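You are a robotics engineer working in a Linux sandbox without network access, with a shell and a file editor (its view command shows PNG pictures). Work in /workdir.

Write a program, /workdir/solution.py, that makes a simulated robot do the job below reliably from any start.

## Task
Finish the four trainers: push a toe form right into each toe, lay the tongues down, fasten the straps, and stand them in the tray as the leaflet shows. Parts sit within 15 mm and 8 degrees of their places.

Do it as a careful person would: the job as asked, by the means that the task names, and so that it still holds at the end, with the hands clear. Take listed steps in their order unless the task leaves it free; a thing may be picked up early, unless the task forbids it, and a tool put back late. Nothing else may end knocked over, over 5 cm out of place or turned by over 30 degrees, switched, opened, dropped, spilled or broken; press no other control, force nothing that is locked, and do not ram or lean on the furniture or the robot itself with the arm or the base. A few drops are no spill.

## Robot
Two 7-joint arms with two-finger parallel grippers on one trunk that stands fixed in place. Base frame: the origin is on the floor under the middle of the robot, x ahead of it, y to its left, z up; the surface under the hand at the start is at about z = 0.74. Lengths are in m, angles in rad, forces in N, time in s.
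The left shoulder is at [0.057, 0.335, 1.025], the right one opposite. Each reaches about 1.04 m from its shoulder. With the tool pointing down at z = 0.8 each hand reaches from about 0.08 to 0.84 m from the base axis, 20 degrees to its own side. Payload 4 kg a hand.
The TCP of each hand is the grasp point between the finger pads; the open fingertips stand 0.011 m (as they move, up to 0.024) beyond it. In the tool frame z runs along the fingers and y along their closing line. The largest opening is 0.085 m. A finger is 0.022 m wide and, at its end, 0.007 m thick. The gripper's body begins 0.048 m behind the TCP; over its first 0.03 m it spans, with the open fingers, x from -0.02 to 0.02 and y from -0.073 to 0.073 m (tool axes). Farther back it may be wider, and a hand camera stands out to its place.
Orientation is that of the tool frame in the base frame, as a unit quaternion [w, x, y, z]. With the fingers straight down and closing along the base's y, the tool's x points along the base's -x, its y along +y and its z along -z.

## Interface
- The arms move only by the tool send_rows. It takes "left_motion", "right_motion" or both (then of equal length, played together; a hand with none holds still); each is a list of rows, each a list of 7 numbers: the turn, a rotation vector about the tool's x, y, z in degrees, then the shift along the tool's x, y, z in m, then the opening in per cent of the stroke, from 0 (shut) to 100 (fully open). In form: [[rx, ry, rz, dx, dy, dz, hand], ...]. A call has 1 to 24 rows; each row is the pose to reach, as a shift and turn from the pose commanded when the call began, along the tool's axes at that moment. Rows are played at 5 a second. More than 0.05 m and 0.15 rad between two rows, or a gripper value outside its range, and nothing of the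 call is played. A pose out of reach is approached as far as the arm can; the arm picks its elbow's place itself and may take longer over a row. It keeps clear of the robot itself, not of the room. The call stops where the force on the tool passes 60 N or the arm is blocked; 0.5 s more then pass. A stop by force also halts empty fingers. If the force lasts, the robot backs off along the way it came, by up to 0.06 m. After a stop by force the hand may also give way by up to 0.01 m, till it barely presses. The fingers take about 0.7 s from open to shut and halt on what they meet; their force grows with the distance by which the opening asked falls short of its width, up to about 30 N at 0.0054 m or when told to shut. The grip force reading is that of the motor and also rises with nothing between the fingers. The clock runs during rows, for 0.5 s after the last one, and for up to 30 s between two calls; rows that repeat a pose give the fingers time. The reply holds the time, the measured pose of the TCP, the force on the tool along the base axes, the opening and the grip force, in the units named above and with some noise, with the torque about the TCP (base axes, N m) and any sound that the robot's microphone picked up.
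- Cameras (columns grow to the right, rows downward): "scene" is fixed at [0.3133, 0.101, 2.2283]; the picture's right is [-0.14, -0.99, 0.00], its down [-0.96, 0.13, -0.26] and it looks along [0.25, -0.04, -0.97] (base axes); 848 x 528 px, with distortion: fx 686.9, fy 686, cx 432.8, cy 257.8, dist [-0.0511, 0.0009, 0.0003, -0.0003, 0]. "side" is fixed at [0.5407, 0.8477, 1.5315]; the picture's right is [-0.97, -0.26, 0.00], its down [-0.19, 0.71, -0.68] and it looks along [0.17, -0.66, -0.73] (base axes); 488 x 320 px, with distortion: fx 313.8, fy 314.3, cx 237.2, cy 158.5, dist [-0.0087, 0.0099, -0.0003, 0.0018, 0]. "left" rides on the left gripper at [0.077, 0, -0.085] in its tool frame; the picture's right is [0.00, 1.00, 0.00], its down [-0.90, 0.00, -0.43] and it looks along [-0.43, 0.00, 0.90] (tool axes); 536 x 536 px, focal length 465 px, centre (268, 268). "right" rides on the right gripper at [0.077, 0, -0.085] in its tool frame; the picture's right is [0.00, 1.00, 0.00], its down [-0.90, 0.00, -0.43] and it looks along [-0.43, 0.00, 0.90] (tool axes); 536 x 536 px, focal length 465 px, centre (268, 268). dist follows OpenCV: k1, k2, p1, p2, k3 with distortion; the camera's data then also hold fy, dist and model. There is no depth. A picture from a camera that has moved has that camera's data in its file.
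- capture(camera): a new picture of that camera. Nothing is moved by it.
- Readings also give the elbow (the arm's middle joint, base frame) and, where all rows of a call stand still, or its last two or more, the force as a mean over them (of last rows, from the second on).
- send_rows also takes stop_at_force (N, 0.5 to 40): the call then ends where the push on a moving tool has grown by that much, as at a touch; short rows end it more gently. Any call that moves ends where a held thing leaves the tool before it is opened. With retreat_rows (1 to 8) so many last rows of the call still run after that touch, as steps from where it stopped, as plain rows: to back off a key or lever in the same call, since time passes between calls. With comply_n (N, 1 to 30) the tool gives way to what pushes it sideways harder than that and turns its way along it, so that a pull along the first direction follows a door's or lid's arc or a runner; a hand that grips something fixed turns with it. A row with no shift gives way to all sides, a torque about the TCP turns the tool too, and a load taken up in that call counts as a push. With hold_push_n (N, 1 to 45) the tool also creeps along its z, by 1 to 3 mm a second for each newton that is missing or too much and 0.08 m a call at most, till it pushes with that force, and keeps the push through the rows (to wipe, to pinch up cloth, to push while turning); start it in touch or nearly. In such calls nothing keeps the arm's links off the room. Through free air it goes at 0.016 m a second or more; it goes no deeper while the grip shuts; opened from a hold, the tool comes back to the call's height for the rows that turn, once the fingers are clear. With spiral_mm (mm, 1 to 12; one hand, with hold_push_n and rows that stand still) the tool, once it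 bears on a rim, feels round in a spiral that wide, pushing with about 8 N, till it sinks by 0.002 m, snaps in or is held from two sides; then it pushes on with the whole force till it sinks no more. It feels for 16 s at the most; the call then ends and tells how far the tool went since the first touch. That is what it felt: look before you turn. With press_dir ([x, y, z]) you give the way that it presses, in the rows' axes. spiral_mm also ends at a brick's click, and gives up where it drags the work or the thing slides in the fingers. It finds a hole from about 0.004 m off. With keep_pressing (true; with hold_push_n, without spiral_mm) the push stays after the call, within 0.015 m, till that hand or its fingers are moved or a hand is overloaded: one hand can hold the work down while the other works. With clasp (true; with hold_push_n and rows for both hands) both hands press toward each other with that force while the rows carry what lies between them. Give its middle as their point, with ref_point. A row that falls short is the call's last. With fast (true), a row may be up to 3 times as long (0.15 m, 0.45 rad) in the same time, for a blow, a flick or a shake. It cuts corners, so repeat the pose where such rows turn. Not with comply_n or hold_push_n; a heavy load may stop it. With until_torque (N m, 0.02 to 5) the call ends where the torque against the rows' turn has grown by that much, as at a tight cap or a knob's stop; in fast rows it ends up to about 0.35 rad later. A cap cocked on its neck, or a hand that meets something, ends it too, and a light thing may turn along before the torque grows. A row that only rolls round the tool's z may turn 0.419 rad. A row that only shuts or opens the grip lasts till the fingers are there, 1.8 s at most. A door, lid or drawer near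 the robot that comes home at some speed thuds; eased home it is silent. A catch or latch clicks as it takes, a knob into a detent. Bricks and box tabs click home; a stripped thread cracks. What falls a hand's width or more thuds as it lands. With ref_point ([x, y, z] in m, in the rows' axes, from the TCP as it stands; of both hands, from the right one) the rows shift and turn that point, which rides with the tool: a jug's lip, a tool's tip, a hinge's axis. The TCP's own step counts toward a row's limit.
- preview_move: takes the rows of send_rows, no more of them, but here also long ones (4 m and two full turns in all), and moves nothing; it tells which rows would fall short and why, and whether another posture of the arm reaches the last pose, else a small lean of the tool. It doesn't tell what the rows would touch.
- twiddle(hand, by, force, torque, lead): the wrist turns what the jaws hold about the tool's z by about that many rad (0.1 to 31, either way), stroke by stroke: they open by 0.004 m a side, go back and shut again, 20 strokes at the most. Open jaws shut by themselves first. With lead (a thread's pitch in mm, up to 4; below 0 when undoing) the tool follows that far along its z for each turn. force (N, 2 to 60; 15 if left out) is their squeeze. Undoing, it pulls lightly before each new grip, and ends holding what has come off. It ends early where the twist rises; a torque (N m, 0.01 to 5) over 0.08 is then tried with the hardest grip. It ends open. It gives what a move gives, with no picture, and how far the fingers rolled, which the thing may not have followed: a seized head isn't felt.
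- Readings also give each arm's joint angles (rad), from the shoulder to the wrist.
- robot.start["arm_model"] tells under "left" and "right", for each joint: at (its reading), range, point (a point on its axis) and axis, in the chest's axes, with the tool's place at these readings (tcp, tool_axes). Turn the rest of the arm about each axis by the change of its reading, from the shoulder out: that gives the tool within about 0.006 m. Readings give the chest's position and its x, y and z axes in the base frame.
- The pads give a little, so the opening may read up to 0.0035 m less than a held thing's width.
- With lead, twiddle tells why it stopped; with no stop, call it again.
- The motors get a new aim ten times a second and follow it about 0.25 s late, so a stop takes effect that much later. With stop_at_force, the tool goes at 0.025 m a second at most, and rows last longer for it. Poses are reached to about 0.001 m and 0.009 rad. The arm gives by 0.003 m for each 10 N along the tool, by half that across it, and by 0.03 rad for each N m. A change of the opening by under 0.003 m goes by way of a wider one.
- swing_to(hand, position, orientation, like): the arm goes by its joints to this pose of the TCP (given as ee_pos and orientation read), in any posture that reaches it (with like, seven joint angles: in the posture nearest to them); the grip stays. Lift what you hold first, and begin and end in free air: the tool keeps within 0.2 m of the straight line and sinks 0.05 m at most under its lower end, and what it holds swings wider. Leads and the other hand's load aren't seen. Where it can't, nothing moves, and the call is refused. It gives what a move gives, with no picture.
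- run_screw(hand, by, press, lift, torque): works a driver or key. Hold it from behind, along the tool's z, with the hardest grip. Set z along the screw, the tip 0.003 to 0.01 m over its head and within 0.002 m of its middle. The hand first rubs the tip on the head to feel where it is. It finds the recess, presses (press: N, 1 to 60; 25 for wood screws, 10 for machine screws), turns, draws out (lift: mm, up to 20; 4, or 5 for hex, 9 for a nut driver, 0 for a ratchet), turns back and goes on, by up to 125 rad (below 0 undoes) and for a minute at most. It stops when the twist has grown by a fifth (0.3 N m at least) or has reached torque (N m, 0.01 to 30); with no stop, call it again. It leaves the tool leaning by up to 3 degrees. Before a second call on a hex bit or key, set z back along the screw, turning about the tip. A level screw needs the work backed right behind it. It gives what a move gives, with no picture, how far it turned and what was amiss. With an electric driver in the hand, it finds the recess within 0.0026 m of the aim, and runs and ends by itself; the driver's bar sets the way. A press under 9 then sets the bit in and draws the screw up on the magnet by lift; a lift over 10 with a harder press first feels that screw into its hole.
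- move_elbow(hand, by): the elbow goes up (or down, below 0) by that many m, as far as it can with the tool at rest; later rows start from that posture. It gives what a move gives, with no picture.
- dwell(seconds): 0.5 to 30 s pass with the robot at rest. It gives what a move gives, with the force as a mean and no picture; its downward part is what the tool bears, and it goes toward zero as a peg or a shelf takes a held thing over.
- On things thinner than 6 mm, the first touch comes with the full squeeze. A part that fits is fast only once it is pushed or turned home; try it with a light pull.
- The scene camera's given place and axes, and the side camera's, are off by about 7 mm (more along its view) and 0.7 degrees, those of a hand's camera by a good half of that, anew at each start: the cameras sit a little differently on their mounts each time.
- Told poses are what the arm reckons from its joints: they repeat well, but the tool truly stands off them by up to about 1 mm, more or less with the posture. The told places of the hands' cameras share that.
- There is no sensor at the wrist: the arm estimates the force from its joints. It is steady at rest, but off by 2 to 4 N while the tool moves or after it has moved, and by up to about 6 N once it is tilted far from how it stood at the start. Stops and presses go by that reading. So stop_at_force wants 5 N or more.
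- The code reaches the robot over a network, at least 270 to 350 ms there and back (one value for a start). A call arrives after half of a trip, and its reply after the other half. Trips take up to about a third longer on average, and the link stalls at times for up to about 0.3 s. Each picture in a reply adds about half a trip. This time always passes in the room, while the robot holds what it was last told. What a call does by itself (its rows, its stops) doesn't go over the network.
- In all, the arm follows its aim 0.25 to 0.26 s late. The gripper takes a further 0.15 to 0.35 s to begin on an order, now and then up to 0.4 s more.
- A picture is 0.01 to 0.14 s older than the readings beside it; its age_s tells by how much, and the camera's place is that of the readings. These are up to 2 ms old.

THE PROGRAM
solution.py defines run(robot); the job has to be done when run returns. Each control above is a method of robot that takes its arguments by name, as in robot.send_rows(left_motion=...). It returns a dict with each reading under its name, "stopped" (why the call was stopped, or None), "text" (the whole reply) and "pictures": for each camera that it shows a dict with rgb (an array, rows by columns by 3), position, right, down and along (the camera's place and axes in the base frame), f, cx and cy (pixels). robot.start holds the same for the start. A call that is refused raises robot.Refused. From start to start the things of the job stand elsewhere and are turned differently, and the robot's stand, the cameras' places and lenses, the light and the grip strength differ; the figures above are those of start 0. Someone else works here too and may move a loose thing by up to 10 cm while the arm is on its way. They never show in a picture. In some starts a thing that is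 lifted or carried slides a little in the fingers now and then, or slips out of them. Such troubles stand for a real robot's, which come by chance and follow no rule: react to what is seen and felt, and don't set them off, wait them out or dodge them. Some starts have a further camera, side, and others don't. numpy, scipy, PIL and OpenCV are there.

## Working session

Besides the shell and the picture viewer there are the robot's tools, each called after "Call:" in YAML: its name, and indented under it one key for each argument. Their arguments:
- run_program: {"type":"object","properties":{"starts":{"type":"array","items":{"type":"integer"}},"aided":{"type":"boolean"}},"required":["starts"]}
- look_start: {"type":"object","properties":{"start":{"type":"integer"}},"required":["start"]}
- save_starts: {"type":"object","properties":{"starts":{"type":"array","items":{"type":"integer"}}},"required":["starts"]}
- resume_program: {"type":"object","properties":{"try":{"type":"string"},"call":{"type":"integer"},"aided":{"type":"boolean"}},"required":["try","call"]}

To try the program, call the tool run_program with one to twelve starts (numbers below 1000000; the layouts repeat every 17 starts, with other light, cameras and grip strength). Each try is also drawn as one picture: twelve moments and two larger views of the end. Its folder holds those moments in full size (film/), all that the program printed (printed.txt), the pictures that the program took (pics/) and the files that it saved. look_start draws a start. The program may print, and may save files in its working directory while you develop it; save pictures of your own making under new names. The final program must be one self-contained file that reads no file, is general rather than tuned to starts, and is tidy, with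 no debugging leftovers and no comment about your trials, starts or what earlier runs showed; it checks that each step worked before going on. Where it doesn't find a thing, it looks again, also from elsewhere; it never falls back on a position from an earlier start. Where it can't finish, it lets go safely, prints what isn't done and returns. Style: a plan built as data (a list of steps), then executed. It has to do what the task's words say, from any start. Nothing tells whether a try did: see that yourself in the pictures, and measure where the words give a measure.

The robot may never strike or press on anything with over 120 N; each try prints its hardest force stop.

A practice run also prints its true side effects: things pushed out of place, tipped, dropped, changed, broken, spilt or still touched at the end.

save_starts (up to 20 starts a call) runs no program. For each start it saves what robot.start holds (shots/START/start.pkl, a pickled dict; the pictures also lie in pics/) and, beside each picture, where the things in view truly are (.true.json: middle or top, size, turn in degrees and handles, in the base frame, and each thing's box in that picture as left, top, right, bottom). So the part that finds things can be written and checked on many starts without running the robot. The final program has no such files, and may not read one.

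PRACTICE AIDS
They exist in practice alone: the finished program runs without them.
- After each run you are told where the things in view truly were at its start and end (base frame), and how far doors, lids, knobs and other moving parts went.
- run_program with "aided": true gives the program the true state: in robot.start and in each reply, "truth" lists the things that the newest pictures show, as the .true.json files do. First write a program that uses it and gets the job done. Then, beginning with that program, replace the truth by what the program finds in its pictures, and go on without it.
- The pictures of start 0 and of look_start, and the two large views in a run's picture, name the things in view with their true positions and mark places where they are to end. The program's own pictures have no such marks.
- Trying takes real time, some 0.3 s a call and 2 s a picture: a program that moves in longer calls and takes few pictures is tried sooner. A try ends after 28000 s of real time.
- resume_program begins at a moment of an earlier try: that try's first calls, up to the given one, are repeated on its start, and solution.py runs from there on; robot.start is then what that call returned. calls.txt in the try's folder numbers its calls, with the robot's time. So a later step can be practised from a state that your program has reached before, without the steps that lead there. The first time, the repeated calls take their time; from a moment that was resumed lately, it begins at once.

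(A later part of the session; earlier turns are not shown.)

```bash
cd /workdir && cat src/3_vision.py
```

```text
# ------------------------------------------------------------------------------------ vision

CAMERA_MOUNT = pose((0.077, 0, -0.085), turn("y", -25.5) @ turn("z", 90))
TABLE_TINT = np.float32([0.62, 1.0, 0.78])

# For each kind of patch in a thing's outline: how well each class of pixel speaks for it.
PATCHES = {
    "around": {},
    "leather": {"white": 1, "grey": 0.2, "blue": 0.5, "green": 0.5, "table": -1, "dark": -1},
    "blue": {"blue": 2, "table": -1, "dark": -1},
    "green": {"green": 2, "table": -0.5, "dark": -1},
    "lining": {"white": 0.5, "grey": 0.5, "table": -0.5, "dark": -0.3},
    "black": {"dark": 1, "white": -1, "grey": -1, "table": -1, "blue": -1, "green": -1},
    "sticker": {"white": 2, "grey": 2, "dark": -2},
    "tongue": {"white": 0.8, "grey": 0.4, "blue": 0.8, "green": 0.8, "table": -0.5},
    "strap": {"white": 0.5, "grey": 0.1, "table": -0.5, "dark": -0.5},
    "plain": {"white": 1, "grey": 1, "table": -1, "dark": -1},
}
PATCH_CODES = {name: code for code, name in enumerate(PATCHES, 1)}


@lru_cache(maxsize=None)
def shoe_patches(colour, side, tongue_down, strapped):
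    rear, front = strap_edges(side, strapped)
    parts = [("leather", np.vstack([ring(SOLE, 3), ring(SOLE, 27), ring(UPPER, 45)]), "hull"),
             ("leather", np.vstack([ring(UPPER, 45), ring(COLLAR)]), "hull"),
             (colour, ring(TOE_MESH), "outline"),
             ("lining", ring(OPENING), "outline"),
             ("black", ring(INSOLE, 24), "lining"),
             ("sticker", disc(-60, 24, 10), "black"),
             ("tongue", tongue_outline(tongue_down), "hull")]
    parts += [("strap", np.vstack([rear[i:i + 2], front[i:i + 2]]), "hull")
              for i in range(len(rear) - 1)]
    toe_inward = level(0, 0, 1.15 * side)
    return [(kind, carry(toe_inward, points), manner) for kind, points, manner in parts]


def patches(thing):
    """How a thing looks: (kind, points, how it is drawn or what it shows through), in order."""
    if isinstance(thing, Shoe):
        return shoe_patches(thing.colour, thing.side, thing.tongue_down, thing.strapped)
    if isinstance(thing, Form):
        shell = np.vstack(FORM_ARCHES)
        return [("around", shell * (1.2, 1.35, 1), "hull"), ("black", shell, "hull"),
                ("sticker", disc(-31, 37.5, 8), "outline")]
    if isinstance(thing, Tray):
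        body = np.vstack([rectangle(*TRAY_HALF, TRAY_HEIGHT), rectangle(*(TRAY_HALF - 0.003), 0)])
        return [("around", body * (1.1, 1.06, 1), "hull"), ("plain", body, "hull")]
    return [("plain", np.vstack(thing.edges), "hull")]


def classify(rgb):
    """Soft classes of the pixels; the table's own green serves to even out light and cast."""
    image = cv2.GaussianBlur(rgb.astype(np.float32), (0, 0), 1.0) + 8
    red, green, blue = np.log(image).transpose(2, 0, 1)
    cloth = (2 * green - red - blue > 0.55) & (green - blue > 0.15) & (image[..., 1] > 70)
    reference = np.median(image[cloth], 0) if cloth.mean() > 0.01 else 150 * TABLE_TINT
    image *= TABLE_TINT / reference
    red, green, blue = np.log(image).transpose(2, 0, 1)
    over_red, over_blue = green - red, green - blue
    cloth = (cloth & (image[..., 1] > 0.6) & (over_blue > 0.17)).astype(np.float32)
    light = ((cv2.blur(cloth * image[..., 1], (201, 201)) + 0.02)
             / (cv2.blur(cloth, (201, 201)) + 0.02))
    bright = image[..., 1] / light
    speckle = cv2.getStructuringElement(cv2.MORPH_ELLIPSE, (7, 7))
    dark = ramp(cv2.morphologyEx(bright, cv2.MORPH_OPEN, speckle), 0.62, 0.44)
    tinted = ramp(over_red, 0.17, 0.33) * (1 - dark)
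    table = tinted * ramp(over_blue - 0.25 * over_red, -0.02, 0.05)
    mesh = ramp(over_blue, -0.10, -0.20) * (1 - dark - tinted)
    plain = 1 - dark - tinted - mesh
    white = plain * ramp(bright, 1.0, 1.35)
    return {"dark": dark, "table": table, "green": tinted - table, "blue": mesh,
            "white": white, "grey": plain - white}, bright


def tool_of(shot):
    told = pose(shot["position"], np.column_stack([shot[k] for k in ("right", "down", "along")]))
    return told @ inverse(CAMERA_MOUNT)


def sight_pads(shots):
    """Points on the edges of the open pads (tool frame) and the directions in which they show."""
    tip, half = finger_reach(FULL_GAP), FULL_GAP / 2
    edges = [((-0.007, half, tip), (0.007, half, tip), -1),
             ((-0.011, half, tip - 0.005), (-0.011, half, tip - 0.028), -1),
             ((0.011, half + 0.0013, tip - 0.005), (0.011, half + 0.0013, tip - 0.022), 1)]
    spots = np.vstack([np.linspace(a, b, 16) * (1, s, 1) for a, b, _ in edges for s in (1, -1)])
    brighter = np.repeat([way * s for _, _, way in edges for s in (1, -1)], 16)
    greys = [np.log(shot["rgb"].astype(np.float32).mean(2) + 8) for shot in shots]
    focus, centre = shots[0]["f"], np.array([shots[0]["cx"], shots[0]["cy"]]) - 0.5

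    def directions(changes):
        seen = carry(inverse(CAMERA_MOUNT), spots) - changes[:, None, :3]
        roll = changes[:, None, 3:] / 0.06 * (1, -1)
        return (seen[..., :2] + roll * seen[..., 1::-1]) / seen[..., 2:]

    best = np.zeros(4)
    for step, count, rolls, blur in ((0.0012, 15, 0, 3), (0.0004, 4, 4, 1.5), (0.0001, 4, 4, 1)):
        slope = np.median([np.gradient(cv2.GaussianBlur(grey, (0, 0), blur), axis=1) * blur
                           for grey in greys], 0)
        span = range(-count, count + 1)
        grid = best + step * np.array(list(itertools.product(span, span, span,
                                                             range(-rolls, rolls + 1))))
        slopes = cv2.remap(slope, np.float32(directions(grid) * focus + centre), None,
                           cv2.INTER_LINEAR)
        best = grid[np.tanh(4 * brighter * slopes).mean(1).argmax()]
    return spots, directions(best[None])[0]


def matched_rays(shots):
    """For each pair of pictures: both tool poses and the rays to the features that they share."""
    sift, matcher = cv2.SIFT_create(contrastThreshold=0.02), cv2.BFMatcher()
    marked = []
    for shot in shots:
        marks, traits = sift.detectAndCompute(cv2.cvtColor(shot["rgb"], cv2.COLOR_RGB2GRAY), None)
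        if len(marks) > 10:
            plane = (np.array([m.pt for m in marks]) + 0.25 - (shot["cx"], shot["cy"])) / shot["f"]
            marked.append((tool_of(shot), np.column_stack([plane, np.ones(len(marks))]), traits))
    pairs = []
    for (tool_a, rays_a, traits_a), (tool_b, rays_b, traits_b) in itertools.combinations(marked, 2):
        sure = [(first.queryIdx, first.trainIdx)
                for first, second in matcher.knnMatch(traits_a, traits_b, k=2)
                if first.distance < 0.7 * second.distance]
        if len(sure) > 10 and math.dist(tool_a[:3, 3], tool_b[:3, 3]) > 0.05:
            in_a, in_b = np.array(sure).T
            pairs.append((tool_a, tool_b, rays_a[in_a], rays_b[in_b]))
    return pairs


def calibrate_mount(shots):
    """The camera's true pose on the hand: the pads show where they are and shared rays meet."""
    spots, shown = sight_pads(shots)
    pairs, focus = matched_rays(shots), shots[0]["f"]

    def mount(change):
        return CAMERA_MOUNT @ pose(change[:3], Rotation.from_rotvec(change[3:]).as_matrix())

    def misfit(change):
        seen = carry(inverse(mount(change)), spots)
        errors = [focus * (seen[:, :2] / seen[:, 2:] - shown).ravel(), change[3:] / 0.02]
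        for tool_a, tool_b, rays_a, rays_b in pairs:
            link = inverse(tool_a @ mount(change)) @ tool_b @ mount(change)
            normals = np.cross(link[:3, 3], rays_b @ link[:3, :3].T)
            errors.append(focus * (normals * rays_a).sum(1) / np.linalg.norm(normals, axis=1))
        return np.concatenate(errors)

    change = np.zeros(6)
    for tolerance in (8.0, 2.0, 0.6):
        change = least_squares(misfit, change, loss="cauchy", f_scale=tolerance, x_scale=0.005).x
    return mount(change)


class Picture:
    """A hand camera's picture, with the parts that the hand itself hides masked."""

    def __init__(self, shot, mount, gap):
        self.tool = tool_of(shot)
        self.camera = self.tool @ mount
        self.focus, self.centre = shot["f"], np.array([shot["cx"], shot["cy"]]) - 0.5
        self.classes, self.bright = classify(shot["rgb"])
        self.size = self.bright.shape
        hidden = np.zeros(self.size, np.uint8)
        for box, side in itertools.product(corners(hand_boxes(gap)[:4]), (1, -1)):
            self.fill(hidden, carry(self.tool, box * (1, side, 1)), 1)
        self.free = cv2.dilate(hidden, np.ones((13, 13))) == 0
        self.evidence = np.stack([np.zeros(self.size, np.float32)] + [
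            sum((weight * self.classes[name] for name, weight in weights.items()),
                np.zeros(self.size, np.float32)) for weights in PATCHES.values()])

    def project(self, points):
        seen = carry(inverse(self.camera), points)
        return seen[..., :2] / np.maximum(seen[..., 2:], 0.02) * self.focus + self.centre

    def ground(self, pixel, height):
        """Where a pixel's ray is at that height over the table."""
        ray = self.camera[:3, :3] @ np.r_[(pixel - self.centre) / self.focus, 1]
        return self.camera[:3, 3] + ray * (TABLE_Z + height - self.camera[2, 3]) / min(ray[2], -0.05)

    def sample(self, image, points):
        """The image at a grid of points, and which of them are in plain view."""
        u, v = np.float32(self.project(points)).transpose(2, 0, 1)
        return (cv2.remap(image, u, v, cv2.INTER_LINEAR),
                cv2.remap(np.float32(self.free), u, v, cv2.INTER_LINEAR) > 0.99)

    def fill(self, canvas, points, code, hull=True):
        outline = np.int32(np.round(self.project(points) * 16))
        cv2.fillPoly(canvas, [cv2.convexHull(outline) if hull else outline], code, shift=4)

    def draw(self, thing):
        canvas = np.zeros(self.size, np.uint8)
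        for kind, points, manner in patches(thing):
            points = carry(thing.pose, points)
            if manner in PATCH_CODES:
                layer = np.zeros_like(canvas)
                self.fill(layer, points, PATCH_CODES[manner])
                canvas[(layer == canvas) & (layer > 0)] = PATCH_CODES[kind]
            else:
                self.fill(canvas, points, PATCH_CODES[kind], manner == "hull")
        return canvas

    def besides(self, things):
        """Mask of what is hidden neither by the hand nor by these things."""
        covered = np.zeros(self.size, np.uint8)
        for thing in things:
            covered |= self.draw(thing) > PATCH_CODES["around"]
        return self.free & (cv2.dilate(covered, np.ones((5, 5))) == 0)

    def score(self, thing, mask):
        canvas = (self.draw(thing) * mask).ravel()
        pixels = np.flatnonzero(canvas)
        return float(self.evidence.reshape(len(self.evidence), -1)[canvas[pixels], pixels].sum())

    def share(self, canvas, kind, *names):
        """The part of a drawn patch that is of the named classes; None where it is not in view."""
        patch = canvas == PATCH_CODES[kind]
        if patch.sum() < 40:
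            return None
        return float(sum(self.classes[name][patch].mean() for name in names))

    def in_view(self, thing, mask):
        u, v = np.float32(self.project(thing.cloud()[None, ::5])).transpose(2, 0, 1)
        return float(cv2.remap(np.float32(mask), u, v, cv2.INTER_NEAREST).mean())

    def blobs(self, image, mask, height, least_area):
        """Middles of the blobs of a class that cover at least that area, largest first."""
        solid = cv2.morphologyEx(np.uint8((image > 0.5) & mask), cv2.MORPH_OPEN, np.ones((7, 7)))
        _, _, stats, middles = cv2.connectedComponentsWithStats(solid)
        found = []
        for pixels, middle in zip(stats[1:, cv2.CC_STAT_AREA], middles[1:]):
            place = self.ground(middle, height)
            area = pixels * (carry(inverse(self.camera), place)[2] / self.focus) ** 2
            if area > least_area:
                found.append((area, place))
        return [place for _, place in sorted(found, key=lambda entry: -entry[0])]


def likeness(thing, picture, mask):
    """From 0 to 1: how well the least convincing visible patch of a thing matches."""
    if isinstance(thing, Shoe):
        tests = [(thing.colour, thing.colour), ("black", "dark"),
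                 ("leather", "white", "grey", thing.colour)]
    elif isinstance(thing, Form):
        tests = [("black", "dark"), ("around", "table", "grey", "white")]
    else:
        tests = [("plain", "white", "grey"), ("around", "table", "dark")]
    canvas = picture.draw(thing) * mask
    shares = [picture.share(canvas, *test) for test in tests]
    return min((share for share in shares if share is not None), default=0.0)


def slide_on_table(x, y, swing):
    return level(x, y, math.degrees(swing))


def fit(thing, views, first=0.008, last=0.0004, change=slide_on_table):
    """Move a copy of a thing till it best explains the views (picture, mask); with its score."""
    lever = 0.6 * np.abs(thing.surface).max()
    moves = [np.array(move) * sign for sign in (1, -1)
             for move in ((1, 0, 0), (0, 1, 0), (0, 0, 1), (0, 0.7, 0.7), (0, 0.7, -0.7))]

    def score(candidate):
        return sum(picture.score(candidate, mask) for picture, mask in views)

    best, step = score(thing), first
    for _ in range(60):
        before = best
        for x, y, swing in np.array(moves) * step:
            candidate = replace(thing, pose=thing.pose @ change(x, y, swing / lever))
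            value = score(candidate)
            if value > best:
                best, thing = value, candidate
        if best == before:
            step /= 2
            if step < last:
                break
    return best, thing


def best_fit(guesses, views, keep=2, first=0.008):
    guesses = sorted(guesses, key=lambda guess: -sum(p.score(guess, mask) for p, mask in views))
    rough = [fit(guess, views, first, 0.002) for guess in guesses[:keep]]
    return fit(max(rough, key=lambda entry: entry[0])[1], views, 0.001)[1]


def poses_around(place, offset, turns, z=TABLE_Z):
    """Poses of every heading that put a thing's point (offset, 0) at a place."""
    return [level(*place[:2], yaw, z) @ pose((-offset, 0, 0)) for yaw in turns]


def find_shoes(picture, kinds, others=()):
    """Upright shoes in a picture, each a copy of that one of the kinds which it resembles most."""
    found = []
    for colour in sorted({kind.colour for kind in kinds}):
        for toe in picture.blobs(picture.classes[colour], picture.besides(others), 0.052, 0.0008):
            mask = picture.besides([*others, *found])
            guesses = [replace(kind, pose=frame) for kind in kinds if kind.colour == colour
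                       for frame in poses_around(toe, 0.081, range(0, 360, 12))]
            shoe = best_fit(guesses, [(picture, mask)], keep=3)
            if picture.in_view(shoe, mask) > 0.55 and likeness(shoe, picture, mask) > 0.6:
                found.append(shoe)
    return found


def find_forms(picture, tray, others=()):
    found = []
    for middle in picture.blobs(picture.classes["dark"], picture.besides(others), 0.02, 0.002):
        floor = TABLE_Z + (TRAY_FLOOR if tray and tray.holds(middle) else 0)
        for _ in range(2):
            mask = picture.besides([*others, *found])
            guesses = [Form(frame) for frame in poses_around(middle, 0, range(0, 360, 20), floor)]
            form = best_fit(guesses, [(picture, mask)], keep=3, first=0.016)
            if picture.in_view(form, mask) < 0.6 or likeness(form, picture, mask) < 0.72:
                break
            found.append(form)
    return found


def plain_blobs(views, height, least_area):
    return [middle for picture, mask in views for middle in picture.blobs(
        picture.classes["grey"] + picture.classes["white"], mask, height, least_area)]


def find_tray(pictures, others):
    views = [(picture, picture.besides(others)) for picture in pictures]
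    guesses = [Tray(frame) for middle in plain_blobs(views, TRAY_HEIGHT, 0.02)
               for frame in poses_around(middle, 0, range(-90, 90, 15))]
    guesses = [guess for guess in guesses if any(p.in_view(guess, p.free) > 0.6 for p in pictures)]
    if guesses:
        tray = best_fit(guesses, views, keep=3, first=0.032)
        if any(picture.in_view(tray, picture.free) > 0.6 and likeness(tray, picture, mask) > 0.75
               for picture, mask in views):
            return tray
    return None


def find_leaflet(pictures, table, others):
    views = [(picture, picture.besides(others)) for picture in pictures]
    guesses = [Leaflet(frame) for middle in plain_blobs(views, 0.055, 0.015)
               if table.right < middle[1] < table.left and middle[0] > table.front
               for frame in poses_around(middle, 0.04, (-15, 0, 15))]
    return best_fit(guesses, views, first=0.032) if guesses else None


@dataclass
class Table:
    front: float
    right: float
    left: float

    def bears(self, points):
        x, y = points[:, 0], points[:, 1]
        return x.min() > self.front + 0.01 and y.min() > self.right and y.max() < self.left


def find_table(pictures):
    """The table's edges: where its green ends, seen from above, with a drop in brightness."""
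    step = 0.002
    xs, ys = np.arange(0.3, 1.05, step), np.arange(-1.0, 1.0, step)
    grid = np.stack(np.meshgrid(xs, ys, TABLE_Z, indexing="ij"), -1)[:, :, 0]
    layers = [picture.sample(picture.classes["table"] * np.minimum(picture.bright, 1) ** 2, grid)
              for picture in pictures]
    cloth = np.max([values * seen for values, seen in layers], 0)

    def span(profile, places):
        inside = np.flatnonzero(profile > 0.65)
        if not len(inside):
            raise Setback("the table is not in view")
        return places[inside[0]], places[inside[-1]]

    return Table(span(np.percentile(cloth, 92, axis=1), xs)[0],
                 *span(np.percentile(cloth, 85, axis=0), ys))


def label_contrast(picture, tray):
    """How much brighter the middle of the tray's heel wall is than the rest; None if unseen."""
    ys, zs = np.arange(-0.09, 0.091, 0.003), np.arange(0.003, 0.018, 0.001)
    wall = np.stack(np.meshgrid(0.002 - TRAY_HALF[0], ys, zs, indexing="ij"), -1)[0]
    values, seen = picture.sample(picture.bright, carry(tray.pose, wall))
    if seen.mean() < 0.95:
        return None
    columns = values.mean(1)
    return float(np.median(columns[np.abs(ys) < 0.04]) / np.median(columns[np.abs(ys) > 0.052]))
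```

```bash
cd /workdir && cat src/4_arms.py src/5_planner.py
```

```text
# -------------------------------------------------------------------------------------- arms

class Arm:
    """Kinematics of one arm. Joint angles are in radians, a row for each of several postures."""

    def __init__(self, start, side):
        model = start["arm_model"][side]
        chest = pose(start["chest position"], np.array(start["chest axes"]).T)
        self.at, (self.low, self.high) = np.array(model["at"]), np.array(model["range"]).T
        self.points = carry(chest, model["point"])
        self.axes = np.array(model["axis"]) @ chest[:3, :3].T
        self.axes /= np.linalg.norm(self.axes, axis=1, keepdims=True)
        self.tool = chest @ pose(model["tcp"], np.array(model["tool_axes"]).T)
        self.screws = np.zeros((7, 4, 4))
        self.screws[:, :3, :3] = np.cross(np.eye(3), self.axes[:, None])
        self.screws[:, :3, 3] = np.cross(self.points, self.axes)
        (self.upright,), (joints,), (axes,) = self.forward(np.zeros((1, 7)))
        self.senses = np.sign(axes[range(7), [2, 1, 2, 1, 2, 1, 2]])
        self.shoulder = np.r_[joints[0, :2], joints[1, 2]]
        self.upper, self.fore, self.wrist = np.diff([*joints[[1, 3, 5], 2], self.upright[2, 3]])
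        self.reach = self.upper + self.fore - 0.007

    def forward(self, angles):
        change = (angles - self.at)[..., None, None]
        links = (np.eye(4) + np.sin(change) * self.screws
                 + (1 - np.cos(change)) * (self.screws @ self.screws))
        frames = np.stack(list(itertools.accumulate(links.swapaxes(0, 1), np.matmul)), 1)
        joints = (frames[..., :3, :3] @ self.points[..., None])[..., 0] + frames[..., :3, 3]
        axes = (frames[..., :3, :3] @ self.axes[..., None])[..., 0]
        return frames[:, -1] @ self.tool, joints, axes

    def toward(self, angles, goal, rounds):
        """Least change of the joints that brings the tool to a pose, and what is still amiss."""
        for _ in range(rounds):
            tool, joints, axes = self.forward(angles)
            error = np.hstack([goal[:3, 3] - tool[:, :3, 3],
                               0.15 * np.cross(tool[:, :3, :3], goal[None, :3, :3], axis=1).sum(2)])
            slopes = np.dstack([np.cross(axes, tool[:, None, :3, 3] - joints), 0.3 * axes])
            gram = slopes.swapaxes(1, 2) @ slopes + 5e-5 * np.eye(6)
            change = (slopes @ np.linalg.solve(gram, error[..., None]))[..., 0]
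            change /= np.maximum(1, np.abs(change).max(1, keepdims=True) / 0.2)
            angles = np.clip(angles + change, self.low, self.high)
        return angles, np.linalg.norm(error, axis=1)

    def wrist_offset(self, tool):
        return tool[:3, 3] - self.wrist * tool[:3, 2] - self.shoulder

    def reaches(self, tool):
        return 0.30 < np.linalg.norm(self.wrist_offset(tool)) <= self.reach

    def drawn_in(self, tool, spare=0.002):
        """The pose, moved level toward the shoulder if it is out of reach."""
        offset = self.wrist_offset(tool)
        most = math.sqrt(max((self.reach - spare) ** 2 - offset[2] ** 2, 0))
        return shifted(tool, *offset[:2] * min(0, most / np.linalg.norm(offset[:2]) - 1))

    def bearing(self, place):
        return math.degrees(math.atan2(place[1] - self.shoulder[1], place[0] - self.shoulder[0]))

    def postures(self, tool):
        """Postures for a pose, with the elbow swung to several places and the wrist either way."""
        offset = self.wrist_offset(tool)
        distance = np.linalg.norm(offset)
        ahead = offset / distance
        aside = np.cross((0, 0, 1), ahead) / np.linalg.norm(ahead[:2])
        along = (self.upper ** 2 - self.fore ** 2 + distance ** 2) / (2 * distance)
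        out = math.sqrt(max(self.upper ** 2 - along ** 2, 1e-4))

        def point_at(frame, direction, sign=None):
            x, y, z = frame.T @ direction
            sign = sign or math.copysign(1, x)
            twist, bend = math.atan2(sign * y, sign * x), sign * math.atan2(math.hypot(x, y), z)
            return [twist, bend], frame @ Rotation.from_euler("ZY", (twist, bend)).as_matrix()

        seeds = []
        for swing, sign in itertools.product(np.radians([0, 12, -12, 25, -25, 45, -45]), (1, -1)):
            elbow = along * ahead + out * (math.cos(swing) * np.cross(ahead, aside)
                                           + math.sin(swing) * aside)
            shoulder_angles, frame = point_at(np.eye(3), elbow)
            elbow_angles, frame = point_at(frame, offset - elbow, 1)
            wrist_angles, frame = point_at(frame, tool[:3, 2], sign)
            spin = math.radians(heading(frame.T @ tool[:3, :3] @ self.upright[:3, :3].T))
            seeds.append(self.senses * (shoulder_angles + elbow_angles + wrist_angles + [spin]))
        angles, error = self.toward(np.clip(seeds, self.low, self.high), tool, 8)
        return angles[error < 0.0005]

    def follow(self, angles, path):
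        """Joint angles (posture, step, joint) along a path, for the postures that can keep to it."""
        trail, worst = [angles], np.zeros(len(angles))
        for goal in path:
            angles, error = self.toward(angles, goal, 3)
            trail.append(angles)
            worst = np.maximum(worst, error)
        return np.stack(trail, 1)[worst < 0.001]


class Hand:
    """One arm with its gripper and camera, as the robot's controls drive them."""

    def __init__(self, robot, side):
        self.robot, self.side, self.arm = robot, side, Arm(robot.start, side)
        self.mount = CAMERA_MOUNT
        self.rest = pose(self.arm.shoulder + (0.38, 0, 0.07), aim(pitch=10))
        self.load = None  # the held thing, posed in the tool frame
        self.read(robot.start)
        self.asked_pose, self.asked_gap = self.pose, self.gap

    def read(self, reply):
        w, x, y, z = reply[f"{self.side}_orientation"]
        self.pose = pose(reply[f"{self.side}_ee_pos"], Rotation.from_quat((x, y, z, w)).as_matrix())
        self.gap = float(np.clip(reply[f"{self.side}_finger_gap"], 0, FULL_GAP))
        self.angles = np.array(reply[f"{self.side}_joint angles"])

    def move(self, goals, step=0.03, touch=None):
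        """Go through the poses. False if the tool was stopped, as by a touch of that force."""
        path = subdivided(self.asked_pose, goals, step, min(7.5, 600 * step))
        options = {"stop_at_force": touch} if touch else {}
        for first in range(0, len(path), 24):
            part = path[first:first + 24]
            rows = [np.r_[Rotation.from_matrix(change[:3, :3]).as_rotvec(degrees=True),
                          change[:3, 3], 100 * self.asked_gap / FULL_GAP].tolist()
                    for change in inverse(self.asked_pose) @ np.array(part)]
            reply = self.robot.send_rows(**{f"{self.side}_motion": rows}, **options)
            self.read(reply)
            if reply["stopped"] or "out of reach" in reply["text"]:
                self.asked_pose = self.pose
                if reply["stopped"] or math.dist(self.pose[:3, 3], part[-1][:3, 3]) > 0.003:
                    return False
            else:
                self.asked_pose = part[-1]
        return True

    def must_move(self, goals, step=0.03, touch=None):
        if not self.move(goals, step, touch):
            raise Setback(f"the {self.side} hand was stopped on its way")

    def set_gap(self, gap):
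        gap = min(gap, FULL_GAP)
        if abs(gap - self.asked_gap) > 0.001:
            self.asked_gap = gap
            self.move([self.asked_pose] * 3)

    def swing(self, goal, posture):
        x, y, z, w = Rotation.from_matrix(goal[:3, :3]).as_quat().tolist()
        try:
            reply = self.robot.swing_to(hand=self.side, position=goal[:3, 3].tolist(),
                                        orientation=[w, x, y, z], like=posture.tolist())
        except self.robot.Refused:
            return False
        self.read(reply)
        self.asked_pose = self.pose if reply["stopped"] else goal
        return not reply["stopped"]

    def capture(self):
        return self.robot.capture(camera=self.side)["pictures"][self.side]

    def picture(self):
        return Picture(self.capture(), self.mount, self.gap)

    def held(self):
        """The held thing where it is now, in a list that is empty if there is none."""
        return [replace(self.load, pose=self.pose @ self.load.pose)] if self.load else []


# ---------------------------------------------------------------------------------- planning

SAFE_Z = TABLE_Z + 0.215
WALL_GAP = 0.012  # beyond the table's sides everything counts as wall
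LEAST_ROOM = 0.002
AMPLE_ROOM = 0.012


@dataclass
class Leg:
    goals: list
    gap: float
    work: Thing = None  # what the fingers, but not the rest of the hand, may touch
    load: Thing = None  # what is carried clear of everything, posed in the tool frame


@dataclass
class Motion:
    cost: float
    hand: Hand
    legs: list
    purpose: object = None
    entry: np.ndarray = None
    posture: np.ndarray = None


@lru_cache(maxsize=None)
def hand_shape(gap):
    boxes = hand_boxes(gap)
    outline = corners(boxes).reshape(-1, 3)
    return np.float32(boxes), np.vstack([outline, outline * (1, -1, 1)])


def distance_to_boxes(tools, boxes, cloud):
    local = np.float32((cloud - tools[:, None, :3, 3]) @ tools[:, :3, :3]).reshape(-1, 3)
    local[:, 1] = np.abs(local[:, 1])
    low, high = boxes[:, ::2], boxes[:, 1::2]
    near = local[np.all((local > low.min(0) - AMPLE_ROOM) & (local < high.max(0) + AMPLE_ROOM), 1)]
    outside = np.maximum(0, np.maximum(low - near[:, None], near[:, None] - high))
    return math.sqrt((outside ** 2).sum(2).min(initial=AMPLE_ROOM ** 2))


class Planner:
    """Chooses among motions, given the things that they have to keep clear of."""

    def __init__(self, table, things):
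        self.right, self.left = table.right - WALL_GAP, table.left + WALL_GAP
        self.cloud = np.vstack([np.zeros((1, 3))] + [thing.cloud() for thing in things])
        self.tree = cKDTree(self.cloud)

    def wall_room(self, points):
        return min(points[..., 1].min() - self.right, self.left - points[..., 1].max())

    def room_for(self, points):
        nearest = self.tree.query(points.reshape(-1, 3), distance_upper_bound=0.02)[0].min()
        return min(nearest - 0.003, self.wall_room(points), AMPLE_ROOM)

    def room(self, tools, leg):
        tools = np.array(tools)
        boxes, outline = hand_shape(leg.gap)

        def swept(points):
            return points @ tools[:, :3, :3].swapaxes(1, 2) + tools[:, None, :3, 3]

        points = swept(outline)
        low, high = points.min((0, 1)) - AMPLE_ROOM, points.max((0, 1)) + AMPLE_ROOM
        if points[..., 2].min() < TABLE_Z + 0.001 or self.wall_room(points) < LEAST_ROOM:
            return 0
        if leg.work and distance_to_boxes(tools, boxes[3:], leg.work.cloud()) == 0:
            return 0
        near = self.cloud[np.all((self.cloud > low) & (self.cloud < high), 1)]
        room = min(self.wall_room(points), distance_to_boxes(tools, boxes, near))
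        if leg.load and room >= LEAST_ROOM:
            room = min(room, self.room_for(swept(leg.load.cloud()[::2])))
        return room

    def raised(self, hand, tool, leg):
        """The pose, lifted over everything on the table and kept well off the walls."""
        points = carry(tool, np.vstack([hand_shape(leg.gap)[1]]
                                       + ([leg.load.cloud()] if leg.load else [])))
        aside = (max(0, self.right + 0.03 - points[:, 1].min())
                 + min(0, self.left - 0.03 - points[:, 1].max()))
        rise = max(0, SAFE_Z - points[:, 2].min())
        return hand.arm.drawn_in(shifted(tool, 0, aside, rise), 0.012)

    def strain(self, arm, trails):
        """How unwelcome each trail of joint angles is; infinite where the arm would not fit."""
        joints = arm.forward(trails.reshape(-1, 7))[1].reshape(*trails.shape, 3)
        ys = joints[:, :, [3, 5], 1]
        wall = np.minimum(ys - self.right, self.left - ys).min((1, 2)) - 0.058
        slack = np.minimum(trails - arm.low, arm.high - trails).min(1)
        fastest = np.abs(np.diff(trails, axis=1)).max((1, 2), initial=0)
        cost = (4 * (np.maximum(0, 0.45 - slack) ** 2).sum(1) + 3 * ramp(wall, 0.04, 0) ** 2
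                + 10 * np.maximum(0, fastest - 0.25)
                + (trails ** 2).mean(1) @ (0.03, 0, 0.1, 0, 0.15, 0, 0.03))
        fits = (wall > 0) & (slack.min(1) > 0.06) & (joints[:, :, 3, 2].min(1) > SAFE_Z + 0.05)
        return np.where(fits, cost, np.inf)

    def posture_for(self, hand, entry, path):
        """The best posture in which to begin a path, with its cost."""
        trails = hand.arm.follow(hand.arm.postures(entry), path)
        if not len(trails):
            return math.inf, None
        costs = self.strain(hand.arm, trails)
        choice = (costs + 0.02 * ((trails[:, 0] - hand.angles) ** 2).sum(1)).argmin()
        return costs[choice], trails[choice, 0]

    def swing_is_clear(self, hand, posture):
        trail = np.linspace(hand.angles, posture, 16)[1:]
        return (self.room(hand.arm.forward(trail)[0], Leg([], hand.gap, load=hand.load)) > 0
                and np.isfinite(self.strain(hand.arm, trail[None, 2:])[0]))

    def rough_cost(self, motion):
        """The cost as far as the given poses alone tell it."""
        arm = motion.hand.arm
        if not all(arm.reaches(goal) for leg in motion.legs for goal in leg.goals):
            return math.inf
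        return motion.cost + self.crowding((leg.goals, leg) for leg in motion.legs)

    def crowding(self, stretches):
        least = AMPLE_ROOM
        for tools, leg in stretches:
            least = min(least, self.room(tools, leg))
            if least < LEAST_ROOM:
                return math.inf
        return 3 * ramp(least, AMPLE_ROOM, LEAST_ROOM) ** 2

    def complete(self, motion):
        """The motion with its way in from above, a last leg back up, its posture and full cost."""
        hand, first, last = motion.hand, motion.legs[0], motion.legs[-1]
        entry = self.raised(hand, first.goals[0], first)
        legs = motion.legs + [replace(last, goals=[self.raised(hand, last.goals[-1], last)])]
        starts = [entry] + [leg.goals[-1] for leg in legs]
        cost = motion.cost + self.crowding((subdivided(start, leg.goals, 0.012, 5), leg)
                                           for start, leg in zip(starts, legs))
        if math.isinf(cost):
            return replace(motion, cost=cost)
        path = subdivided(entry, [goal for leg in legs for goal in leg.goals], 0.03)
        strain, posture = self.posture_for(hand, entry, path)
        return replace(motion, cost=cost + strain, legs=legs, entry=entry, posture=posture)

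    def ranked(self, motions):
        """The feasible motions, roughly the cheapest first; each is worked out only when due."""
        queue = [(motion.cost, number, 0, motion) for number, motion in enumerate(motions)]
        heapq.heapify(queue)
        while queue:
            cost, number, stage, motion = heapq.heappop(queue)
            if stage == 2:
                yield motion
                continue
            if stage == 0:
                cost = self.rough_cost(motion)
            else:
                motion = self.complete(motion)
                cost = motion.cost - 0.3
            if math.isfinite(cost):
                heapq.heappush(queue, (cost, number, stage + 1, motion))

    def best(self, motions):
        return next(self.ranked(motions), None)
```

```bash
cd /workdir && cat src/6_motions.py src/7_bench.py
```

```text
# --------------------------------------------------------------------- families of motions

@dataclass
class Grip:
    cost: float
    tool: np.ndarray  # in the thing's frame
    opening: float
    width: float


def fingertips(place, rotation, gap=0.0):
    """The tool pose that has its fingertips at a place given in millimetres."""
    return pose(mm(*place) - finger_reach(gap) * rotation[:, 2], rotation)


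def low_grip(cost, x, rotation, opening, width):
    """A grip across a form at x, with the lower fingertip just above what the form lies on."""
    tool = fingertips((x, 0, 0), rotation, width)
    lowest = min(carry(tool, corners(hand_boxes(gap)[0:1])[0] * (1, side, 1))[:, 2].min()
                 for gap in (opening, width) for side in (1, -1))
    return Grip(cost, shifted(tool, z=0.0025 - lowest), opening, width)


# Only a form that is held by its rear end, from behind, can be led under a shoe's vamp.
TAIL_GRIPS = [low_grip(cost, -39, aim(pitch=pitch), 0.064, 0.037)
              for cost, pitch in ((0, 45), (0.7, 39))]
NOMINAL_HOLD = Form(inverse(TAIL_GRIPS[0].tool))
CARRY_GRIPS = [low_grip((roll / 11) ** 2 + (pitch / 45) ** 2 + abs(x + 8) / 30, x,
                        aim(0, pitch, roll, spin), width + 0.017, width)
               for x, width in ((-8, 0.056), (-24, 0.053), (10, 0.056))
               for pitch in range(-60, 61, 10) for spin in (0, 180)
               for roll in (0, 7, -7, 12, -12, 16, -16, 20, -20, 24, -24)]
SHOE_GRIPS = [Grip(((pitch - 5) / 20) ** 2, fingertips((-32, 0, 53), aim(0, pitch, 0, spin), 0.085),
                   0.085, 0.073)
              for pitch in range(-35, 36, 5) for spin in (0, 180)]
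COLLAR_GRIPS = [Grip(2 + (pitch / 25) ** 2,
                     fingertips((-52, 25 * side, 64), aim(10 * side, pitch, 0, spin), 0.008),
                     0.028, 0.008)
                for side in (1, -1) for pitch in range(-30, 41, 10) for spin in (0, 180)]


def motion(cost, hand, legs, purpose=None):
    """A candidate motion; it costs more the farther the camera is turned round to the robot."""
    tool = legs[0].goals[-1]
    twist = wrapped(heading(tool) - hand.arm.bearing(tool[:3, 3]))
    return Motion(cost + (twist / 150) ** 2, hand, legs, purpose)


def over(hand, tool, height):
    return hand.arm.drawn_in(shifted(tool, z=height))


def looks(hand, spot, height, table):
    """Camera poses that show a spot from that height over the table, steeply if possible."""
    for slant, yaw in itertools.product((8, 16, 24, 32, 40), (0, hand.arm.bearing(spot))):
        rotation = aim(yaw, 25.5 + slant)
        back = turn("z", yaw)[:, 0] * (TABLE_Z + height - spot[2]) * math.tan(math.radians(slant))
        x, y = spot[:2] - back[:2]
        if hand.load:
            y -= math.copysign(0.36 * (height - 0.05), y)
        camera = (x, np.clip(y, table.right + 0.1, table.left - 0.1), TABLE_Z + height)
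        tool = pose(camera - rotation @ CAMERA_MOUNT[:3, 3], rotation)
        leg = Leg([tool], hand.gap if hand.load else FULL_GAP, load=hand.load)
        yield Motion(slant / 10 + abs(yaw) / 60, hand, [leg])


def label_looks(hand, tray, distance):
    spot = carry(tray.pose, (-TRAY_HALF[0], 0, 0.01))
    for slant, yaw in itertools.product((35, 28), (0, 20, -20, 35, -35)):
        rotation = aim(heading(tray.pose) + yaw, slant + 14)
        camera = spot - aim(heading(tray.pose) + yaw, slant)[:, 2] * (distance + 0.1)
        tool = pose(camera - rotation @ CAMERA_MOUNT[:3, 3], rotation)
        yield Motion((35 - slant) / 10 + abs(yaw) / 40, hand, [Leg([tool], FULL_GAP)])


def picks(hand, form, grips):
    for grip in grips:
        tool = form.pose @ grip.tool
        if hand.arm.reaches(tool):
            load = replace(form, pose=inverse(grip.tool))
            yield motion(grip.cost, hand, [Leg([over(hand, tool, 0.05)], grip.opening, form),
                                           Leg([tool], grip.opening, form),
                                           Leg([over(hand, tool, 0.05)], grip.width),
                                           Leg([over(hand, tool, 0.08)], grip.width, load=load)],
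                         grip)


def set_downs(hand, load, grip, spots):
    for cost, spot in spots:
        tool = spot @ inverse(load.pose)
        yield motion(cost, hand, [Leg([over(hand, tool, 0.035)], grip.width, load=load),
                                  Leg([tool], grip.width),
                                  Leg([tool, over(hand, tool, 0.05)], grip.width + 0.012)], spot)


def nudges(hand, form):
    """Pushes with shut fingers on a form's rim, each with the poses the form passes through."""
    rim = [(-57, 0, 0), (57, 0, 180)] + [(x, side * y, -side * 90) for side in (1, -1)
                                         for x, y in ((-44, 21), (-20, 28), (0, 30), (36, 26))]
    bearing = hand.arm.bearing(form.pose[:3, 3])
    for (x, y, way), count in itertools.product(rim, (3, 5, 7, 9)):
        push = turn("z", way)[:, 0]
        swing = (x * push[1] - y * push[0]) / 40 ** 2
        advance = 10 / (1 + (40 * swing) ** 2)
        stride = level(*mm(*push[:2]) * advance, math.degrees(swing * advance))
        trail = list(itertools.accumulate([form.pose] + [stride] * count, np.matmul))
        for pitch, yaw in itertools.product((15, 25, 35, 45, 55), (0, 25, -25)):
            rotation = aim(bearing + yaw, pitch)
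            height = 4 + 11 * math.sin(math.radians(pitch))

            def at(frame, standoff):
                along = np.abs(rotation.T @ frame[:3, :3] @ push) @ (11, 8, 0)
                tip = carry(frame, mm(x, y, height) - mm(*push) * (along + standoff))
                return fingertips(1000 * tip, rotation)

            begin, end = at(trail[0], 9), at(trail[-1], 8)
            yield motion(count / 10 + (pitch / 50) ** 2 + abs(yaw) / 80, hand,
                         [Leg([over(hand, begin, 0.05)], 0, form), Leg([begin], 0, form),
                          Leg([at(frame, 0) for frame in trail], 0),
                          Leg([end, over(hand, end, 0.05)], 0)], trail)


def insertions(hand, shoe, load):
    """Lead a form nose first down into the opening and under the vamp, then let go of it."""
    def nose_at(x, z, dip):
        nose = pose(mm(x, 0, z), turn("y", dip))
        return shoe.pose @ nose @ pose(mm(-57.5, 0, 0)) @ inverse(load.pose)

    for cost, dip in ((0, 50), (1, 43)):
        down = [nose_at(-5, 95, dip), nose_at(-5, 60, dip), nose_at(8, 42, dip),
                nose_at(22, 28, dip - 5), nose_at(32, 27, 35)]
        away = down[-1] @ pose((0, 0, -0.05))
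        yield motion(cost, hand, [Leg([nose_at(-12, 150, dip - 8), nose_at(-5, 110, dip)], 0.037,
                                      shoe, load),
                                  Leg(down, 0.037, shoe), Leg([away], 0.047, shoe)])


def strokes(hand, shoe, after, cost, lead, stroke, leave):
    """Shut fingers come in, work on a shoe and leave; points are (x, y, z, rotation)."""
    def leg(points, work):
        return Leg([shoe.pose @ fingertips(point[:3], point[3]) for point in points], 0, work)

    return motion(cost, hand, [leg(lead, shoe), leg(stroke, after), leg(leave, after)])


def form_pushes(hand, shoe):
    for pitch in (0, 6, -6, 12):
        lean = aim(pitch=pitch)
        yield strokes(hand, shoe, shoe, abs(pitch) / 6, [(-76, 0, 120, lean)],
                      [(-76, 0, 52, lean), (-60, 0, 48, lean), (-14, 0, 48, lean)],
                      [(-30, 0, 52, lean), (-40, 0, 125, lean)])


def tongue_strokes(hand, shoe):
    for pitch, roll in itertools.product((10, 0, 20, 30), (0, 12, -12)):
        lean = aim(0, pitch, roll)
        path = [(62, 128), (35, 128), (15, 124), (0, 118), (-10, 112), (-14, 106), (-14, 100)]
        yield strokes(hand, shoe, replace(shoe, tongue_down=True),
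                      abs(pitch - 10) / 10 + abs(roll) / 8, [(62, 0, 165, lean)],
                      [(x, 0, z, lean) for x, z in path], [(-8, 0, 150, lean)])


def strap_strokes(hand, shoe):
    for pitch, roll in itertools.product((5, -5, 15, 25), (0, 12, 24, 34, -12)):
        def at(y, z, share):
            return 5, shoe.side * y, z, aim(0, pitch, shoe.side * roll * share)

        outside = 100 - max(roll, 0) / 4
        path = [(outside, 157, 1), (75, 148, 0.8), (55, 135, 0.5), (40, 122, 0.2), (28, 112, 0),
                (20, 105, 0), (18, 100, 0), (18, 87, 0)]
        yield strokes(hand, shoe, replace(shoe, strapped=True),
                      abs(pitch - 5) / 10 + abs(roll) / 20, [at(outside, 195, 1)],
                      [at(*point) for point in path], [at(18, 140, 0)])


def shoe_moves(hand, shoe, goal, grips, heights):
    """Grip a shoe, take it at one of the heights to a goal, turning either way, and let go."""
    shortest = wrapped(heading(goal) - heading(shoe.pose))
    swings = [shortest] + ([shortest - math.copysign(360, shortest)] if abs(shortest) > 100 else [])
    for grip, height, swing in itertools.product(grips, heights, swings):
        begin, end = shoe.pose @ grip.tool, goal @ grip.tool
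        if not (hand.arm.reaches(begin) and hand.arm.reaches(end)):
            continue
        shares = np.linspace(0, 1, 2 + int(abs(swing) / 20))
        way = [hand.arm.drawn_in(level(*(shoe.pose + share * (goal - shoe.pose))[:2, 3],
                                       heading(shoe.pose) + share * swing, TABLE_Z + height)
                                 @ grip.tool) for share in shares]
        clear = min(height, 0.035)
        load = replace(shoe, pose=inverse(grip.tool))
        yield motion(grip.cost + 10 * height + abs(swing) / 360, hand,
                     [Leg([over(hand, begin, 0.06)], grip.opening, shoe),
                      Leg([begin], grip.opening, shoe),
                      Leg([shifted(begin, z=clear), way[0]], grip.width),
                      Leg(way[1:], grip.width, load=load),
                      Leg([shifted(end, z=clear), end], grip.width),
                      Leg([end, over(hand, end, 0.06)], grip.opening, replace(shoe, pose=goal))],
                     (grip, goal))


# ------------------------------------------------------------------- what is on the table

# The leaflet's order of the bays, from the left as seen from the heel side.
BAY_ORDER = [("blue", -1), ("blue", 1), ("green", -1), ("green", 1)]
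LEAST_LIKENESS = {Shoe: 0.62, Form: 0.70, Tray: 0.72}


class Bench:
    """Where the things are believed to be. Forms that are in a shoe or a hand are not listed."""

    def __init__(self):
        self.table = self.tray = self.leaflet = None
        self.shoes, self.forms = [], []
        self.missing = set()

    def things(self, *but):
        return [thing for thing in (*self.shoes, *self.forms, self.tray, self.leaflet)
                if thing and thing not in but]

    def planner(self, *but):
        return Planner(self.table, self.things(*but))

    def loose(self, *but):
        return [thing for thing in (*self.shoes, *self.forms)
                if thing not in but and thing not in self.missing]

    def discover(self, pictures):
        """Add what these pictures show and is not known yet. True once everything is found."""
        self.table = find_table(pictures)
        for picture in pictures:
            known = {(shoe.colour, shoe.side) for shoe in self.shoes}
            for shoe in find_shoes(picture, [Shoe(None, *kind) for kind in BAY_ORDER], self.shoes):
                if (shoe.colour, shoe.side) not in known:
                    known.add((shoe.colour, shoe.side))
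                    self.shoes.append(shoe)
        self.tray = self.tray or find_tray(pictures, self.shoes)
        for picture in pictures:
            self.forms += [form for form in find_forms(picture, self.tray, self.loose())
                           if self.table.bears(form.pose[None, :2, 3])]
        if self.tray:
            self.leaflet = find_leaflet(pictures, self.table, self.things(self.leaflet))
        return len(self.shoes) == len(BAY_ORDER) <= len(self.forms) and bool(self.tray)

    def track(self, picture, held):
        """Bring the things that a picture shows up to date, and return them."""
        seen = []
        for thing in (*self.loose(), self.tray):
            mask = picture.besides(self.loose(thing) + held)
            if picture.in_view(thing, picture.free if thing is self.tray else mask) < 0.6:
                continue
            fitted = fit(thing, [(picture, mask)], 0.032 if thing is self.tray else 0.004)[1]
            if likeness(fitted, picture, mask) > LEAST_LIKENESS[type(thing)]:
                thing.pose = fitted.pose
                self.missing.discard(thing)
                seen.append(thing)
            else:
                self.missing.add(thing)
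        return seen + self.rediscover(picture, held)

    def rediscover(self, picture, held):
        seen = []
        for thing in [thing for thing in self.things() if thing in self.missing]:
            others = self.loose() + held
            if isinstance(thing, Shoe):
                found = find_shoes(picture, [thing], others)
            elif isinstance(thing, Form):
                found = find_forms(picture, self.tray, others)
            else:
                found = list(filter(None, [find_tray([picture], others)]))
                found += [Tray(tray.pose @ level(0, 0, 180)) for tray in found]
            if found:
                thing.pose = min(found, key=lambda new: np.dot(apart(new.pose, thing.pose),
                                                               (1, 0.001))).pose
                self.missing.discard(thing)
                seen.append(thing)
        return seen
```

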